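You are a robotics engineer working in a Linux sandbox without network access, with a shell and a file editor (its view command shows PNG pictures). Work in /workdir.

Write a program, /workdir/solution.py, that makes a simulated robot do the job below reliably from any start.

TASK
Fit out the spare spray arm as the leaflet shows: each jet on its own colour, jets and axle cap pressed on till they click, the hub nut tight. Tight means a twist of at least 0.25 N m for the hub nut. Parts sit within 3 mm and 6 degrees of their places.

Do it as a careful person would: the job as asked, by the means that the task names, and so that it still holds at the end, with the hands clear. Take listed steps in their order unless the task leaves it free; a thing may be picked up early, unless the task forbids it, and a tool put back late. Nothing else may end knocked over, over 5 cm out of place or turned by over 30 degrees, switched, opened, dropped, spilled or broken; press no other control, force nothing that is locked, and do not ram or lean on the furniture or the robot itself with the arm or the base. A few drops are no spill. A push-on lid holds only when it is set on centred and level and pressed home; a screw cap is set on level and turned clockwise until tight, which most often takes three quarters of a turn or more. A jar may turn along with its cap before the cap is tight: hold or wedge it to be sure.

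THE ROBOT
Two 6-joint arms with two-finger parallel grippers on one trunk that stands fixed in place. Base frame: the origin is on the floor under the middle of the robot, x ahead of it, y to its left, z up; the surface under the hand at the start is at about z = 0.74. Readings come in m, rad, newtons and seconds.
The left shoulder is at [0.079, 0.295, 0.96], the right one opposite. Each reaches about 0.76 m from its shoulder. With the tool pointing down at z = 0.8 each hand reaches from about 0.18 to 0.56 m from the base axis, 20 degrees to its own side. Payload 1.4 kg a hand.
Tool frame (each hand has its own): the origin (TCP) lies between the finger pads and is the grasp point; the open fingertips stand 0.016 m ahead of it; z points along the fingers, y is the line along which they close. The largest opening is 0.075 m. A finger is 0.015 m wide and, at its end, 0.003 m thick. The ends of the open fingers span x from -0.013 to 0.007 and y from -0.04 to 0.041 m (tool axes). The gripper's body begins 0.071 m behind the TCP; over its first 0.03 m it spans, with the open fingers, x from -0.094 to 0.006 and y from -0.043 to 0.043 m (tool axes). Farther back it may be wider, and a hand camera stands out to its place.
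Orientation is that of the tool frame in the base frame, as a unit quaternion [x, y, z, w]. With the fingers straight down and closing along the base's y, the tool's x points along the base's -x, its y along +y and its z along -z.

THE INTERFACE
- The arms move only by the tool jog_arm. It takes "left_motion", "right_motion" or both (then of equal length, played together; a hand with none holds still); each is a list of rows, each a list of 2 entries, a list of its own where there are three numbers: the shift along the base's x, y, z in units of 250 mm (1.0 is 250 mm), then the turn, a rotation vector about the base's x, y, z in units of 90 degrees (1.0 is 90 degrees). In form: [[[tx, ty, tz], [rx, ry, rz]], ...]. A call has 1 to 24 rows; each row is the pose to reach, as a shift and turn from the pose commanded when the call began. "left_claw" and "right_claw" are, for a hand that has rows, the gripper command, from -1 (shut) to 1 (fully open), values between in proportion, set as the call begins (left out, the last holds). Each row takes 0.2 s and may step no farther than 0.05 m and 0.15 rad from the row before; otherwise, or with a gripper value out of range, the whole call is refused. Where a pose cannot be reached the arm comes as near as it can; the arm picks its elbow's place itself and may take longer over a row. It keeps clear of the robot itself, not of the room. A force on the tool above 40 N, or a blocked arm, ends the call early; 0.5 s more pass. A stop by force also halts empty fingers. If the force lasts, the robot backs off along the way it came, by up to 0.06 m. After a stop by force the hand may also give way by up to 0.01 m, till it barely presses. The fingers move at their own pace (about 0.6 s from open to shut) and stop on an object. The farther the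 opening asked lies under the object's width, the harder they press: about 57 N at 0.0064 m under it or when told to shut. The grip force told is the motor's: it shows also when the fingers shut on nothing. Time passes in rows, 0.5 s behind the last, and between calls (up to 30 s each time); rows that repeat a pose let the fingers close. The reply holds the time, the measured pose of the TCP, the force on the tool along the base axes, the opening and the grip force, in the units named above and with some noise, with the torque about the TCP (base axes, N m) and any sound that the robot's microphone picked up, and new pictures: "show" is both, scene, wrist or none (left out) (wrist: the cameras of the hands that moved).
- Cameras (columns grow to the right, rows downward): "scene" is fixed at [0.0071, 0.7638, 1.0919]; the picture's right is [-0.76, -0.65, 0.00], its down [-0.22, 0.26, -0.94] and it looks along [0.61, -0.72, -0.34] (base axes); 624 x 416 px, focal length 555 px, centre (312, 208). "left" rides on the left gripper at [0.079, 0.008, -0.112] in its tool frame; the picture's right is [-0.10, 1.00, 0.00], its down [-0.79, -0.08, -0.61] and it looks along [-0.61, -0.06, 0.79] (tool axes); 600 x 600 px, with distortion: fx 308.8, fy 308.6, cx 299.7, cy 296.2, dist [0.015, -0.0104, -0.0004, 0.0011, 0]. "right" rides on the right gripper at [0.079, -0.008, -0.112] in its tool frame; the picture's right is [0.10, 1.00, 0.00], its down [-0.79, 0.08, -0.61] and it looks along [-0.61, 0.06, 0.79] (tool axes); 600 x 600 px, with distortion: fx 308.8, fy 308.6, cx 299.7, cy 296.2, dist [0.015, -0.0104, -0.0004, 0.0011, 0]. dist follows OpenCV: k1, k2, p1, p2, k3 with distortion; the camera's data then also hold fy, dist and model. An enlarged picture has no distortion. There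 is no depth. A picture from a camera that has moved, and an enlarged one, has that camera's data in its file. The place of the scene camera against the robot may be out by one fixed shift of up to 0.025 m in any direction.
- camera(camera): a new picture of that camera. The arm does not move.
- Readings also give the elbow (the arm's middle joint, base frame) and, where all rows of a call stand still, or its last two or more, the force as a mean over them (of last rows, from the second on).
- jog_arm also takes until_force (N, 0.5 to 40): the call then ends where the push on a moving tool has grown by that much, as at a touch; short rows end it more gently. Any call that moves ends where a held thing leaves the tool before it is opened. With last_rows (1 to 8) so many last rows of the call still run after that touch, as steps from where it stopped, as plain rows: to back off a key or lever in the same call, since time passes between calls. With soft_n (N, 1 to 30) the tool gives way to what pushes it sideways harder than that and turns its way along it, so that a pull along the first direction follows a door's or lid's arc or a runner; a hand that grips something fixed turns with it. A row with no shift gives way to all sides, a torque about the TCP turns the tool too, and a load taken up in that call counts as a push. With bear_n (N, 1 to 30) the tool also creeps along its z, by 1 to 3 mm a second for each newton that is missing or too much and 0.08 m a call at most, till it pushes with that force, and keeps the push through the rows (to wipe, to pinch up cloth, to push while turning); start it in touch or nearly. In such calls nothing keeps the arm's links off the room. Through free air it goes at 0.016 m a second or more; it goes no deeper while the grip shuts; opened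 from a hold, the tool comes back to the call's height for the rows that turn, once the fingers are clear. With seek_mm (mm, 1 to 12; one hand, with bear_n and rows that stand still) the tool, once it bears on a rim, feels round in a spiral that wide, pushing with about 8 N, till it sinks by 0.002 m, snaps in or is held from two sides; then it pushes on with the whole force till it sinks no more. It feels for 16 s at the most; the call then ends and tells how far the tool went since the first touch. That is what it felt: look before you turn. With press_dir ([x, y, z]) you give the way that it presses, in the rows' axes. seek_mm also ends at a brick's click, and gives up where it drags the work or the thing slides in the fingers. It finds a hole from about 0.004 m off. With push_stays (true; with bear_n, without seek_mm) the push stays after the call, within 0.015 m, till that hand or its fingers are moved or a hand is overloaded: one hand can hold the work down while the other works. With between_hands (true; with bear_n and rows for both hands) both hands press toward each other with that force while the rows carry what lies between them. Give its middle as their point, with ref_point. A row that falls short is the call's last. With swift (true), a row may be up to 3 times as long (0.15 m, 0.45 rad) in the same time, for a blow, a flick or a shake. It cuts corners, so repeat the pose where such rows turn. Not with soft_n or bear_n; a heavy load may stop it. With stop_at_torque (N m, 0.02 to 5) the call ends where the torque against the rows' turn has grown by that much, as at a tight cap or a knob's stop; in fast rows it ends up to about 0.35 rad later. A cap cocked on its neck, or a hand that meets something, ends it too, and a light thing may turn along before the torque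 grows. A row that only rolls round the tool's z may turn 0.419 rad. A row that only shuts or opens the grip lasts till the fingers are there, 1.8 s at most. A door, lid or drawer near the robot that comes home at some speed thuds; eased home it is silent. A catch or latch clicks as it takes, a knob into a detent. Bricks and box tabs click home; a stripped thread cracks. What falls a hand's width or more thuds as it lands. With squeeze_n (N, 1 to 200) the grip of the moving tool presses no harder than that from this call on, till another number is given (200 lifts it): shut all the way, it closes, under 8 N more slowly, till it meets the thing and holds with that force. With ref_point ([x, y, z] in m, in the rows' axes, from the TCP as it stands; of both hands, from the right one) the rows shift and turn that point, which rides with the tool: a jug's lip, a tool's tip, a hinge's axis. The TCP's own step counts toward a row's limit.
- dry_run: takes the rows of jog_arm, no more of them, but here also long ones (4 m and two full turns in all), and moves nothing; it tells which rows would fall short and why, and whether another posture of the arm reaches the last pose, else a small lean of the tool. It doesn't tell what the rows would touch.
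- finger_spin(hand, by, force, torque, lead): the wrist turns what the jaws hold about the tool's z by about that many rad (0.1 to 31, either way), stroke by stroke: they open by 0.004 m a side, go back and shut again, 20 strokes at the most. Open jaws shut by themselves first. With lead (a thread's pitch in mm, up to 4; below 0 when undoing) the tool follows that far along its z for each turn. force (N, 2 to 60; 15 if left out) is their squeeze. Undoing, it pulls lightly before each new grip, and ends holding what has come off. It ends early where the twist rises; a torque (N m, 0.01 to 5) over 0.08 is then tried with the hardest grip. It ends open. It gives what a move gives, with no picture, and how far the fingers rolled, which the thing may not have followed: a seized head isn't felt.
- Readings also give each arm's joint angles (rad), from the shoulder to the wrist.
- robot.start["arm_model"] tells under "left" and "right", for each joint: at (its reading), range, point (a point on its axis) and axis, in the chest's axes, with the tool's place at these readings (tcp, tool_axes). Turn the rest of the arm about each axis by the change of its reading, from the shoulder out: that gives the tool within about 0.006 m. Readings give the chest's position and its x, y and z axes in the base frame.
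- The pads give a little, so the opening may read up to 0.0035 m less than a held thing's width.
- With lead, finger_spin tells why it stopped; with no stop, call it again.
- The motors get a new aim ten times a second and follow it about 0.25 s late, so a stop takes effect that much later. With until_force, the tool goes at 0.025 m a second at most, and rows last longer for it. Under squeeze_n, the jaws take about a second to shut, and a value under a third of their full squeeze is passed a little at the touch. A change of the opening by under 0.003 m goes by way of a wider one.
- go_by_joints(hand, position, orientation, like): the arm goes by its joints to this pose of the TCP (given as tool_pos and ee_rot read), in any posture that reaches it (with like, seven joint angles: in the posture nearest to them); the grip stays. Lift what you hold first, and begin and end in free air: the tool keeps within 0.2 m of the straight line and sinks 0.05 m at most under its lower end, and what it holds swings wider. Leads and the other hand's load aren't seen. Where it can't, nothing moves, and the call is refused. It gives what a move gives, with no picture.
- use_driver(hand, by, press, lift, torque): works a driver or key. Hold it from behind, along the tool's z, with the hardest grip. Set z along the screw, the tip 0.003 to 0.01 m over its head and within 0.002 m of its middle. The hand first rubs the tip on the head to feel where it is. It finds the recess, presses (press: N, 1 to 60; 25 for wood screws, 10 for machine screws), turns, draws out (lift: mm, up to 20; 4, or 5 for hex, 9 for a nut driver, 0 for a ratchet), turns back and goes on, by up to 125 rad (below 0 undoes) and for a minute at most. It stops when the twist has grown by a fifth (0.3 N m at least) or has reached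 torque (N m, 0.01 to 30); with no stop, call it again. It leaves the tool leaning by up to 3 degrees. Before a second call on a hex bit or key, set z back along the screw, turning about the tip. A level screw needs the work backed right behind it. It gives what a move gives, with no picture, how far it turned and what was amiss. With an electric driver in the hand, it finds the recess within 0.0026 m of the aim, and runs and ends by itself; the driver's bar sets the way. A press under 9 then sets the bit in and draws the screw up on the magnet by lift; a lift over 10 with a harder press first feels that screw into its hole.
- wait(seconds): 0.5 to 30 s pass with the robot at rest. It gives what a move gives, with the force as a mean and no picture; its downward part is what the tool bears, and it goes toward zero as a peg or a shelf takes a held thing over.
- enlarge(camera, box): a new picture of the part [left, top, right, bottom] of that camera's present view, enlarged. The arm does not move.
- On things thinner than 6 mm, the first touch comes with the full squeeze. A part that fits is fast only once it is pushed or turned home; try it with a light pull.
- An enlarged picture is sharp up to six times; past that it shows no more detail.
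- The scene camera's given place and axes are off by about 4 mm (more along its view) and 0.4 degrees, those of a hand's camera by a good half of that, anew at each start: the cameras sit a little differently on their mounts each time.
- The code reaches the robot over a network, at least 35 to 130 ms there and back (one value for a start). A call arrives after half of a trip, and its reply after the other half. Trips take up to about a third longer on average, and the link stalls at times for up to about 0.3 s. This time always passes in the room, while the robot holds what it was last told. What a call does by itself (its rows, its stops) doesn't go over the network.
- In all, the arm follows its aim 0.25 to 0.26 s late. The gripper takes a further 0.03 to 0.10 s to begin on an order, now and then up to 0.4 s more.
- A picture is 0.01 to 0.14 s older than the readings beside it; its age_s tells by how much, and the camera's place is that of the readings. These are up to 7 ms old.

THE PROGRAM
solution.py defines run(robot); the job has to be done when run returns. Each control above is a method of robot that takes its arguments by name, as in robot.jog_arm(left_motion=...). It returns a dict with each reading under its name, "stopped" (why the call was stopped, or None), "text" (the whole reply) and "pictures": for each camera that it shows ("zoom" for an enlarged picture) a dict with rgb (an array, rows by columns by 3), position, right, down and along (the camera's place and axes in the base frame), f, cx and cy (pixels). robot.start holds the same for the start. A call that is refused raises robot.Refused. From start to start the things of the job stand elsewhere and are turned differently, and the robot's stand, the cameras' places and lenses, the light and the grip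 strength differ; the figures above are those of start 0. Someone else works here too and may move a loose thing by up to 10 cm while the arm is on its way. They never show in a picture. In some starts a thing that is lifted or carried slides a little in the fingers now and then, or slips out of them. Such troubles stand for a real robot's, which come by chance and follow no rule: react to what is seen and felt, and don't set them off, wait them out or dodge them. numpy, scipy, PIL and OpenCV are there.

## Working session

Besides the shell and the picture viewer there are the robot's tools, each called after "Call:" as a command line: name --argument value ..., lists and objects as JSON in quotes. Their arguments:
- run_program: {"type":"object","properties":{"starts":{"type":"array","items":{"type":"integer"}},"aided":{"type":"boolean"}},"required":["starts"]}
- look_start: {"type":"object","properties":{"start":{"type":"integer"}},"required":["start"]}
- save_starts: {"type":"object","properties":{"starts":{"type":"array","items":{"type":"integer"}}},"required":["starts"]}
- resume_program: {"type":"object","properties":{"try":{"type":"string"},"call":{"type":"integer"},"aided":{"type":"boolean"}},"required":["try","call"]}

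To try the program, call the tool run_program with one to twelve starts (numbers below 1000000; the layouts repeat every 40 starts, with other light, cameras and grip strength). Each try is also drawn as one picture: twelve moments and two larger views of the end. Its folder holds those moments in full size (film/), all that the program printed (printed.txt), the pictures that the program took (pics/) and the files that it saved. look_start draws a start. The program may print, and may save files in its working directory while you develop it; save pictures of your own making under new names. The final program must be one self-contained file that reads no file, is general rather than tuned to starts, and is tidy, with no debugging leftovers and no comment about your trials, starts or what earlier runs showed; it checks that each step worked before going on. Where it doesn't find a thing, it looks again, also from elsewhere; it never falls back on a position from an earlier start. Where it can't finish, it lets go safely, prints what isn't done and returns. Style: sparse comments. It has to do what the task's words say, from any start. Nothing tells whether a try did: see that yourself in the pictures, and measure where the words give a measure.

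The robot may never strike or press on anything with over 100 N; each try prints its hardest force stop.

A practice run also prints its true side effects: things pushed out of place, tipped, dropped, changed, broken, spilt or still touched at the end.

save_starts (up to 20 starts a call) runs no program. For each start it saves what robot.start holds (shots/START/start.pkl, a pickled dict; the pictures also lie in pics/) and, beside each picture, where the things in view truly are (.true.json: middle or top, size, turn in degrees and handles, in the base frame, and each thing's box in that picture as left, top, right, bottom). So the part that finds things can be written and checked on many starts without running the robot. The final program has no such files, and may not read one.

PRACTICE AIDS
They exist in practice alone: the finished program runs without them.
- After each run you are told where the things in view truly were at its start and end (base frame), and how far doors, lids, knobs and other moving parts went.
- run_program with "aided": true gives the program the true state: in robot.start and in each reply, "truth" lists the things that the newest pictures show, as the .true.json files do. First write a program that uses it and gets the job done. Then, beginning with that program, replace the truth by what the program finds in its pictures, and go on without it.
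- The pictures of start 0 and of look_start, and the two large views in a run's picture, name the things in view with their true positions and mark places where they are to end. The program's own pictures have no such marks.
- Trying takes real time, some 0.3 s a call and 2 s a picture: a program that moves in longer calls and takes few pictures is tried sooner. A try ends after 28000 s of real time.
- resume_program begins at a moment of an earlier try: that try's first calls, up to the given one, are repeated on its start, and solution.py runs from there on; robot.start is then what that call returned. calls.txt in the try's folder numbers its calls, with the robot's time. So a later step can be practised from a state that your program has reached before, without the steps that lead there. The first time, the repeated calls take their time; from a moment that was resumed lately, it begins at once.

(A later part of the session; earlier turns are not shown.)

Call:
run_program --starts '[0,40]' --aided true

```text
start 0: the program ran to its end; ended at 79 s after 89 calls; force stops 0; side effects: arm body is still touched; arm jet1 is still touched; picture: runs/007_start0/film.png
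truly, at the start (base frame, m): spare spray arm middle [0.515, -0.021, 0.766], turned -90.0 degrees; hub seal middle [0.454, 0.278, 0.755], turned -90.0 degrees; bearing bush middle [0.445, 0.418, 0.746], turned 110.0 degrees; thrust washer middle [0.529, -0.318, 0.754], turned -90.0 degrees; spray disc middle [0.473, -0.385, 0.751], turned 158.0 degrees; red spray jet middle [0.349, 0.441, 0.748], turned -112.0 degrees; blue spray jet middle [0.373, 0.116, 0.748], turned -106.0 degrees; yellow spray jet middle [0.555, -0.371, 0.752], turned -134.0 degrees; blue spray jet middle [0.689, 0.201, 0.748], turned 95.0 degrees; yellow spray jet middle [0.611, 0.461, 0.748], turned -176.0 degrees; blue spray jet middle [0.559, -0.452, 0.748], turned 83.0 degrees; red spray jet middle [0.597, 0.416, 0.748], turned 123.0 degrees; hub nut middle [0.316, 0.276, 0.748], turned -131.0 degrees; axle cap middle [0.717, -0.402, 0.748], turned 147.0 degrees; grey narrow tray middle [0.489, 0.314, 0.747], turned -90.0 degrees; green glass cloth middle [0.476, 0.531, 0.764], its own corners [[0.521, 0.575, 0.743], [0.487, 0.47, 0.741], [0.533, 0.487, 0.773], [0.449, 0.642, 0.741]], 20% lying open
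truly, at the end (base frame, m): spare spray arm middle [0.516, -0.02, 0.775], turned -90.0 degrees; hub seal middle [0.454, 0.278, 0.755], turned -90.0 degrees; bearing bush middle [0.445, 0.418, 0.746], turned 110.0 degrees; thrust washer middle [0.529, -0.318, 0.754], turned -90.0 degrees; spray disc middle [0.473, -0.385, 0.751], turned 158.0 degrees; red spray jet middle [0.514, 0.175, 0.781], turned -147.0 degrees; blue spray jet middle [0.518, 0.135, 0.78], turned -88.0 degrees; yellow spray jet middle [0.555, -0.371, 0.752], turned -134.0 degrees; blue spray jet middle [0.689, 0.201, 0.748], turned 95.0 degrees; yellow spray jet middle [0.611, 0.461, 0.748], turned -176.0 degrees; red spray jet middle [0.597, 0.416, 0.748], turned 123.0 degrees; hub nut middle [0.316, 0.276, 0.748], turned -131.0 degrees; axle cap middle [0.717, -0.402, 0.748], turned 147.0 degrees; grey narrow tray middle [0.489, 0.314, 0.747], turned -90.0 degrees; red tea towel middle [0.509, -0.549, 0.76], its own corners [[0.392, -0.554, 0.741], [0.483, -0.588, 0.741], [0.637, -0.497, 0.741], [0.544, -0.579, 0.774]], 17% lying open; beige narrow tray middle [0.489, -0.356, 0.747], turned -90.0 degrees

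start 40: the program ran to its end; ended at 84 s after 94 calls; force stops 0; side effects: arm jet1 is still touched; picture: runs/007_start40/film.png
truly, at the start (base frame, m): spare spray arm middle [0.515, -0.021, 0.766], turned -90.0 degrees; hub seal middle [0.454, 0.278, 0.755], turned -90.0 degrees; bearing bush middle [0.445, 0.418, 0.746], turned 110.0 degrees; thrust washer middle [0.529, -0.318, 0.754], turned -90.0 degrees; spray disc middle [0.473, -0.385, 0.751], turned 158.0 degrees; red spray jet middle [0.349, 0.441, 0.748], turned -112.0 degrees; blue spray jet middle [0.373, 0.116, 0.748], turned -106.0 degrees; yellow spray jet middle [0.555, -0.371, 0.752], turned -134.0 degrees; blue spray jet middle [0.689, 0.201, 0.748], turned 95.0 degrees; yellow spray jet middle [0.611, 0.461, 0.748], turned -176.0 degrees; blue spray jet middle [0.559, -0.452, 0.748], turned 83.0 degrees; red spray jet middle [0.597, 0.416, 0.748], turned 123.0 degrees; hub nut middle [0.316, 0.276, 0.748], turned -131.0 degrees; axle cap middle [0.717, -0.402, 0.748], turned 147.0 degrees; grey narrow tray middle [0.489, 0.314, 0.747], turned -90.0 degrees; beige narrow tray middle [0.489, -0.356, 0.747], turned -90.0 degrees
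truly, at the end (base frame, m): spare spray arm middle [0.514, -0.02, 0.785], turned -90.0 degrees; hub seal middle [0.454, 0.278, 0.755], turned -90.0 degrees; bearing bush middle [0.445, 0.418, 0.746], turned 110.0 degrees; thrust washer middle [0.529, -0.318, 0.754], turned -90.0 degrees; spray disc middle [0.473, -0.385, 0.751], turned 158.0 degrees; red spray jet middle [0.513, 0.174, 0.794], turned -147.0 degrees; blue spray jet middle [0.516, 0.135, 0.792], turned -88.0 degrees; yellow spray jet middle [0.555, -0.371, 0.752], turned -134.0 degrees; blue spray jet middle [0.689, 0.201, 0.748], turned 95.0 degrees; yellow spray jet middle [0.611, 0.461, 0.748], turned -176.0 degrees; red spray jet middle [0.597, 0.416, 0.748], turned 123.0 degrees; hub nut middle [0.316, 0.276, 0.748], turned -131.0 degrees; axle cap middle [0.717, -0.402, 0.748], turned 147.0 degrees; grey narrow tray middle [0.489, 0.314, 0.747], turned -90.0 degrees; red tea towel middle [0.509, -0.549, 0.76], its own corners [[0.392, -0.554, 0.741], [0.483, -0.588, 0.741], [0.637, -0.497, 0.741], [0.544, -0.579, 0.774]], 17% lying open; beige narrow tray middle [0.489, -0.356, 0.747], turned -90.0 degrees
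```

```bash
cd /workdir; wc runs/007_start*/log.txt; head -92 runs/007_start0/log.txt | sed 's/  */ /g; s/\[ /[/g; s/ \]/]/g; s/ M \[[^]]*\]//' | cut -c1-330
```

```text
  118  2460 12549 runs/007_start0/log.txt
  124  2614 13267 runs/007_start40/log.txt
  242  5074 25816 total
['stopped', 'text', 'taken', 'truth', 'pictures']
 r 3.7 n 15 true [280.7 -471.1 959.2] lag [0.8 -1.1 -0.8] [-0.2 -0.1 0.] F [-3.9 3.1 -1.5] gap 74.9 0.2 
 l 4.9 n 3 true [400. 201.6 950.1] lag [0. 1.6 0.1] [-0. -0. -0.1] F [-6.9 0.9 -2.4] gap 74.9 0.0 
 l 6.4 n 4 true [418.6 300. 901.8] lag [-1.5 0. 1.8] [0.1 0.2 0.2] F [-2.9 -0.3 -0.1] gap 74.9 0.0 
shift [0.9 0.9 0.6] [array([0.9, 0.8, 0.6]), array([1.2, 1. , 0.7]), array([0.7, 0.9, 0.5])]
 l 9.8 n 10 true [530.5 45.7 906.6] lag [-4.5 6.7 0.5] [-0.3 0.6 -0.4] F [-2.9 1.8 1.7] gap 74.9 0.1 ["left hand out of reach, approached as far as the arm can: row 10 (row 10: the arm can't take that pose from this posture; short by 0.011 m and 0.017 rad)"]
arm 4 280 1.0 [513.6 -23.5 734.5] [-0.79 0.88 0.95] -> [517.3 -18.3 740.] [-0.01 0.01 0.72] [517.3 -18.2 12.6]
 l 11.8 n 6 true [528.8 18.5 849.7] lag [-6.1 9.5 -1.5] [0.9 0.8 0.5] F [-4.5 3.1 -0.3] gap 74.9 0.0 
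arm 5 215 0.97 [513.5 -20.6 740.] [-0.22 0.15 0.3] -> [512.7 -20.9 739.9] [-0.12 -0.11 -1.64] [513.3 -19.8 -24.2]
 l 13.7 n 5 true [511.1 117.1 837.2] lag [-3.9 8.2 1.1] [-0. 0.6 -0.5] F [-10.4 4.5 -0.5] gap 74.9 0.1 
arm 6 258 1.0 [509.8 -20.4 740.1] [-0.29 0.2 -1.37] -> [513.6 -19.6 739.8] [0.02 0.12 0.05] [514.1 -19.7 0.4]
 l 17.0 n 13 true [343.7 452.8 829.9] lag [-4.4 10.5 -0.1] [-0.3 0.5 0.2] F [-5.3 -3. 1.5] gap 33.9 0.0 
 l 18.0 n 2 true [342.1 452.7 784.5] lag [-5.6 10.7 0.5] [-0.4 0.7 0.1] F [-0.4 -0.6 2.4] gap 33.9 0.0 
part red jet 7 [348.3 444.1 741.6] [0.2 1.8 1.6] 0.97
 l 19.4 n 3 true [343.2 452.3 761.4] lag [-4.7 8.5 0.5] [-0.6 0.6 0.1] F [-2.3 -1.2 2.1] gap 33.9 0.1 
 l 20.2 n 1 true [344.2 450.6 760.1] lag [-6.1 9.1 0.] [-0.6 0.7 -0.2] F [-3.9 -1.2 2.1] gap 33.9 0.0 
 l 20.9 n 1 true [346.8 447.7 759.9] lag [-5.8 8.6 -0.1] [-0.6 0.6 -0.3] F [-3.6 -2. 1.5] gap 33.9 0.1 
 l 21.7 n 1 true [347.3 445.4 759.] lag [-6.1 8.4 -1.] [-0.6 0.6 -0.3] F [0.9 1.1 0.5] gap 33.9 0.0 
 l 22.5 n 1 true [347.9 444.8 759.5] lag [-5.9 8.6 -1.1] [-0.6 0.6 -0.3] F [1.6 1.7 -2.2] gap 33.9 0.2 
 l 23.5 n 1 true [348.6 445.5 759.8] lag [-5.2 9.3 -0.8] [-0.6 0.5 -0.2] F [-2.1 -0.7 -0.2] gap 14.8 57.2 
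 l 24.9 n 4 true [348.8 444.7 838.5] lag [-4.2 8.9 -2.2] [-0.8 0.8 -0.] F [-0.4 -0.9 -2.2] gap 14.8 57.1 
 l 27.7 n 11 true [511.6 185.3 839.7] lag [-2.4 10. -0.4] [-0.1 0.5 0.1] F [-9.1 1.7 0.8] gap 14.8 57.0 
 l 28.7 n 2 true [510.9 184.6 794.9] lag [-2.9 9.3 0.6] [0.1 0.6 0.1] F [1.5 -1. 2.] gap 14.8 57.3 
held 8 [-0.3 -0. 18.] [-0.6 0.1 19.] [-0.59 0.75 -0.01] 0.91
arm 9 143 0.95 [514.5 -18.8 740.2] [-0.05 -0.21 0.13] -> [514.1 -18.6 740.1] [-0.04 -0.14 0.19] [513.8 -19.1 2.4]
miss [2.6 -8.4 -6.6] [-0.64 -0.57 0.]
 l 30.0 n 2 true [507.4 186.6 786.4] lag [-5.4 10. -1.8] [0.2 1.1 0.3] F [7.8 -2.8 -0.5] gap 14.8 56.7 
 l 30.8 n 1 true [512. 184.7 789.6] lag [-3.2 10.5 0.4] [0.2 0.4 0.] F [-9.9 2.4 1.4] gap 14.8 57.4 
 l 31.6 n 1 true [512.6 182.5 788.9] lag [-3.2 10.7 0.5] [0.2 0.4 -0.1] F [-10.7 2.2 1.4] gap 14.8 57.2 
 l 32.3 n 1 true [512. 180.6 788.] lag [-4. 11.2 0.1] [0.2 0.4 -0.2] F [0.9 0.5 0.1] gap 14.8 57.0 
 l 33.1 n 1 true [512.7 178.2 788.5] lag [-3.8 11.2 0.5] [0.2 0.4 -0.2] F [-9. 3.3 -0.2] gap 14.8 56.6 
 l 33.9 n 1 true [513. 177.1 788.5] lag [-3.7 11.1 0.7] [0.1 0.5 -0.2] F [-8.4 1.7 0.2] gap 14.8 57.2 
 l 34.7 n 1 true [513. 177.1 788.5] lag [-3.6 11.4 0.8] [0.1 0.5 -0.3] F [-8.1 2.3 0.6] gap 14.8 56.8 
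 l 35.5 n 1 true [512.5 176.8 787.6] lag [-4.1 11.4 0.1] [0.2 0.6 -0.2] F [-11.1 3.8 0.4] gap 14.8 56.8 
 l 36.3 n 1 true [513.1 175.5 787.7] lag [-3.8 10.3 -0.] [0.1 0.5 -0.2] F [-9.4 2.9 0.2] gap 14.8 57.6 
arm 10 142 0.92 [512.6 -19.9 740.4] [-0.08 -0.14 0.02] -> [513.2 -19.9 740.3] [-0.04 -0.16 0.15] [513.9 -19.3 4.2]
miss [-1. -0.1 0.5] [-0.13 -0.44 0.]
 l 37.2 n 1 true [513.2 175.5 787.8] lag [-3.2 10.4 -0.4] [0.1 0.5 -0.2] F [-7.4 2.5 1.3] gap 14.8 56.7 
 l 38.0 n 1 true [511.1 175.8 786.5] lag [-4.7 10.8 -2.] [0.2 0.9 -0.2] F [7.2 -1.2 -1.2] gap 14.8 57.0 
 l 38.8 n 1 true [512.1 174.7 788.6] lag [-4.4 10. -1.] [0.2 0.8 -0.2] F [-3.7 1.9 -1.1] gap 14.8 56.9 
 l 39.7 n 1 true [512.6 175.3 789.] lag [-4. 10.2 -0.4] [0.2 0.6 -0.2] F [2.5 -0.5 0.5] gap 14.8 56.8 
arm 11 140 0.92 [514.4 -19.5 741.3] [-0.1 -0.17 0.22] -> [514.4 -19.5 741.] [-0.08 -0.16 0.23] [514.1 -19.3 4.6]
miss [0.6 0.4 0.1] [-0.21 -0.64 0.]
 l 40.6 n 1 true [510.9 175.3 785.6] lag [-5.8 10.2 -1.6] [0.2 0.9 -0.2] F [6.1 -1.7 -0.2] gap 14.8 57.1 
FOOT red jet [-2.4 -0.4 25.9]
 l 41.4 n 1 true [511.1 175.5 785.] lag [-5.6 10.4 -0.2] [0.2 0.9 -0.2] F [3.5 -1.5 1.] gap 14.8 57.8 
FOOT red jet [-2.2 -0.2 25.3]
 l 42.2 n 1 true [512.3 174.9 784.1] lag [-4.4 9.8 0.9] [0.2 0.6 -0.2] F [-8.9 2.6 0.5] gap 14.8 56.4 
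FOOT red jet [-0.9 -0.8 24.4]
 l 43.0 n 1 true [512.6 175. 782.2] lag [-4.1 9.9 1.] [0.2 0.6 -0.2] F [-9.6 2.8 3.] gap 14.8 57.4 
FOOT red jet [-0.6 -0.7 22.5]
 l 43.8 n 1 true [512.5 175.1 780.1] lag [-4.2 10. 0.9] [0.2 0.6 -0.2] F [1.1 -0.1 1.5] gap 14.8 56.9 
FOOT red jet [-0.7 -0.6 20.4]
 l 44.6 n 1 true [512.5 175.1 778.] lag [-4.2 10. 0.8] [0.2 0.6 -0.2] F [-1. 0.8 1.5] gap 14.8 56.9 
FOOT red jet [-0.7 -0.6 18.3]
 l 45.4 n 1 true [512.6 175.1 776.5] lag [-4.1 10. 1.3] [0.2 0.6 -0.2] F [-0.8 0.2 2.1] gap 14.8 57.6 
FOOT red jet [-0.6 -0.5 16.8]
 l 46.2 n 1 true [512.2 175.4 775.3] lag [-4.5 10.3 2.1] [0.2 0.6 -0.2] F [-1.5 1. 1.6] gap 14.8 56.9 ['heard: snap']
FOOT red jet [-1. -0.2 15.6]
 l 47.0 n 1 true [512.2 175.5 774.8] lag [-4.5 10.4 3.6] [0.2 0.6 -0.2] F [11. -2.6 6.6] gap 14.8 56.8 
FOOT red jet [-1. -0.1 15.1]
 l 47.8 n 1 true [512. 175.5 774.4] lag [-4.7 10.4 5.2] [0.2 0.6 -0.2] F [8.9 -2.1 8.8] gap 14.8 56.1 
FOOT red jet [-1.2 -0.1 14.7]
 l 48.6 n 1 true [512. 175.4 773.7] lag [-4.7 10.2 6.5] [0.2 0.6 -0.2] F [9. -2.9 10.4] gap 14.8 56.4 
FOOT red jet [-1.2 -0.3 14.]
 l 49.4 n 1 true [511.9 175.5 773.5] lag [-4.8 10.3 8.3] [0.2 0.6 -0.2] F [7.7 -1.6 11.4] gap 14.8 57.3 
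FOOT red jet [-1.3 -0.2 13.8]
 l 50.1 n 1 true [511.8 176.1 773.] lag [-4.9 11. 9.8] [0.2 0.6 -0.1] F [-4.4 0.9 14.5] gap 14.8 57.1 
FOOT red jet [-1.4 0.5 13.3]
 l 50.9 n 1 true [511.6 175.5 772.9] lag [-5.1 10.3 11.7] [0.2 0.6 -0.1] F [-4.5 0.8 15.] gap 14.8 57.0 
FOOT red jet [-1.6 -0.2 13.2]
FOOT red jet [-1.6 -0.2 13.2]
arm 12 132 0.92 [513.2 -19.9 737.3] [-0.06 -0.09 0.48] -> [513.5 -19.5 737.8] [-0.05 -0.09 0.58] [514. -19. 6.4]
 l 52.6 n 1 true [511.4 176.2 775.5] lag [-0.1 0.3 2.1] [-0. -0.1 -0.1] F [1.4 -0.9 2.1] gap 28.1 0.0 
 l 54.0 n 4 true [511.3 175.1 808.7] lag [0. -0.6 -14.7] [0. 0.1 -0.2] F [-0.5 0.4 -1.4] gap 28.1 0.1 
 l 55.1 n 2 true [511.7 175.4 840.7] lag [0.6 -0.2 -12.7] [-0. -0.1 -0.1] F [-5.6 2.3 -1.3] gap 28.1 0.0 
[('spare spray arm', [0.514, -0.021, 0.766], 0), ('red spray jet', [0.513, 0.174, 0.766], 0)]
 l 57.1 n 6 true [370.7 116.4 816.6] lag [-1.4 -1.6 -13.4] [-0.2 0.3 0.2] F [-3.9 2.6 0.2] gap 33.9 0.0 
 l 58.1 n 2 true [371.2 116.9 773.8] lag [-0.5 -1.3 -10.1] [-0.3 0. 0.2] F [-0.9 -0.5 2.6] gap 33.9 0.0 
part blue jet 15 [371.9 118.9 740.3] [-0.1 0.9 0.3] 0.99
 l 59.7 n 4 true [371.1 117.9 755.6] lag [-0.4 -1.3 -4.1] [-0.2 0.2 0.2] F [-2.1 -0.4 16.9] gap 33.9 0.1 
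 l 60.5 n 1 true [371.2 117.9 756.] lag [-0.5 -2.1 -5.5] [-0.2 0.2 0.2] F [3.2 -3.8 13.6] gap 33.9 0.0 
 l 61.3 n 1 true [371.4 118.1 756.1] lag [-0.5 -2.7 -7.] [-0.2 0.2 0.2] F [0.9 -3.1 10.7] gap 33.5 0.1 
 l 62.1 n 1 true [371.5 118.3 756.5] lag [-0.5 -3.2 -8.2] [-0.5 0.2 0.3] F [3.2 -3.9 9.2] gap 33.5 0.0 
 l 62.9 n 1 true [372. 118.5 756.9] lag [0. -3.6 -9.1] [-0.5 0.3 0.4] F [1.6 -3.4 6.8] gap 33.5 0.0 
 l 63.7 n 1 true [372.1 118.6 757.2] lag [0.4 -4. -9.8] [-0.8 0.3 0.4] F [3.4 -4.3 4.5] gap 33.5 0.1 
 l 64.4 n 1 true [371.9 118.4 757.2] lag [0.5 -4.7 -10.7] [-0.9 0.2 0.4] F [3.7 -3.8 4.8] gap 33.5 0.0 
 l 65.2 n 1 true [371.6 118.6 757.5] lag [0.4 -5.1 -11.2] [-1.1 0.1 0.4] F [4.1 -5.4 3.8] gap 33.5 0.0 
 l 66.0 n 1 true [371.6 118.7 757.8] lag [0.5 -5.5 -11.6] [-1. 0.2 0.6] F [2.8 -4.9 0.5] gap 33.5 0.2 
 l 67.0 n 1 true [372.3 121.4 757.4] lag [1.2 -2.8 -12.1] [-0.4 -0.1 0.3] F [3.3 -2.2 1.4] gap 14.4 57.2 
 l 68.4 n 4 true [369.6 122.4 834.8] lag [-0.6 -1.6 -14.7] [-0.2 0.2 0.1] F [0.8 0.3 -2.2] gap 14.4 57.3 
 l 70.0 n 5 true [513.7 136.1 828.4] lag [-2.4 -0. -11.5] [-0.4 -0.7 -0.1] F [-5.5 2.4 0.9] gap 14.4 56.8 
```

```bash
cd /workdir && ls -la . src dev runs && wc -l src/*.py dev/*.py
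```

```text
.:
total 72
drwxr-xr-x  8 agent agent  4096 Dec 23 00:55 .
drwxr-xr-x 22 root  root   4096 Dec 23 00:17 ..
drwxr-xr-x  2 agent agent  4096 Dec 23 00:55 dev
drwxr-xr-x  2 agent agent  4096 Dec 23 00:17 pics
drwxr-xr-x 11 agent agent  4096 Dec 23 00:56 runs
drwxr-xr-x 42 agent agent  4096 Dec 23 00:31 shots
-rw-r--r--  1 agent agent 34567 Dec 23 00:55 solution.py
drwxr-xr-x  2 agent agent  4096 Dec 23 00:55 src
drwxr-xr-x  3 agent agent  4096 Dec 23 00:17 start0

dev:
total 144772
drwxr-xr-x 2 agent agent      4096 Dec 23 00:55 .
drwxr-xr-x 8 agent agent      4096 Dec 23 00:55 ..
-rw-r--r-- 1 agent agent 148163131 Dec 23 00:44 ba.pkl
-rw-r--r-- 1 agent agent      5309 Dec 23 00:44 ba.py
-rw-r--r-- 1 agent agent      3261 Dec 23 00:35 base0.py
-rw-r--r-- 1 agent agent      2608 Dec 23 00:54 col.py
-rw-r--r-- 1 agent agent      1166 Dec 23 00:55 dbg0.py
-rw-r--r-- 1 agent agent      1386 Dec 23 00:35 e1.py
-rw-r--r-- 1 agent agent      1931 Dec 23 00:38 e2.py
-rw-r--r-- 1 agent agent      1000 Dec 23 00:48 e3.py
-rw-r--r-- 1 agent agent      4899 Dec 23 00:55 e4.py
-rw-r--r-- 1 agent agent      3438 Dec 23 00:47 fing.py
-rw-r--r-- 1 agent agent       867 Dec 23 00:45 kerr.py
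-rw-r--r-- 1 agent agent       894 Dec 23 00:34 kin0.py
-rw-r--r-- 1 agent agent      5019 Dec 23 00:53 prof.py
-rw-r--r-- 1 agent agent       627 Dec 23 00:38 sheet.py
-rw-r--r-- 1 agent agent       252 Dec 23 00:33 truth.py
-rw-r--r-- 1 agent agent      1492 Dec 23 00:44 vis0.py

runs:
total 44
drwxr-xr-x 11 agent agent 4096 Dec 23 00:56 .
drwxr-xr-x  8 agent agent 4096 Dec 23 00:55 ..
drwxr-xr-x  4 agent agent 4096 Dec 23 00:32 003_start0
drwxr-xr-x  4 agent agent 4096 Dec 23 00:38 004_start0
drwxr-xr-x  4 agent agent 4096 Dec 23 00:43 005_start0
drwxr-xr-x  4 agent agent 4096 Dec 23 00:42 005_start11
drwxr-xr-x  4 agent agent 4096 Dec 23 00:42 005_start7
drwxr-xr-x  4 agent agent 4096 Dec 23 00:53 006_start0
drwxr-xr-x  4 agent agent 4096 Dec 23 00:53 006_start3
drwxr-xr-x  4 agent agent 4096 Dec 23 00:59 007_start0
drwxr-xr-x  4 agent agent 4096 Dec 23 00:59 007_start40

src:
total 44
drwxr-xr-x 2 agent agent  4096 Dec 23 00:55 .
drwxr-xr-x 8 agent agent  4096 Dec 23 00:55 ..
-rw-r--r-- 1 agent agent  4638 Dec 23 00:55 a_geometry.py
-rw-r--r-- 1 agent agent 17351 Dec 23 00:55 b_vision.py
-rw-r--r-- 1 agent agent  6513 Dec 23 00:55 c_hand.py
  140 src/a_geometry.py
  344 src/b_vision.py
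  149 src/c_hand.py
   89 dev/ba.py
   59 dev/base0.py
   32 dev/col.py
   19 dev/dbg0.py
   23 dev/e1.py
   36 dev/e2.py
   18 dev/e3.py
   70 dev/e4.py
   53 dev/fing.py
   19 dev/kerr.py
   23 dev/kin0.py
   66 dev/prof.py
   11 dev/sheet.py
    7 dev/truth.py
   27 dev/vis0.py
 1185 total
```

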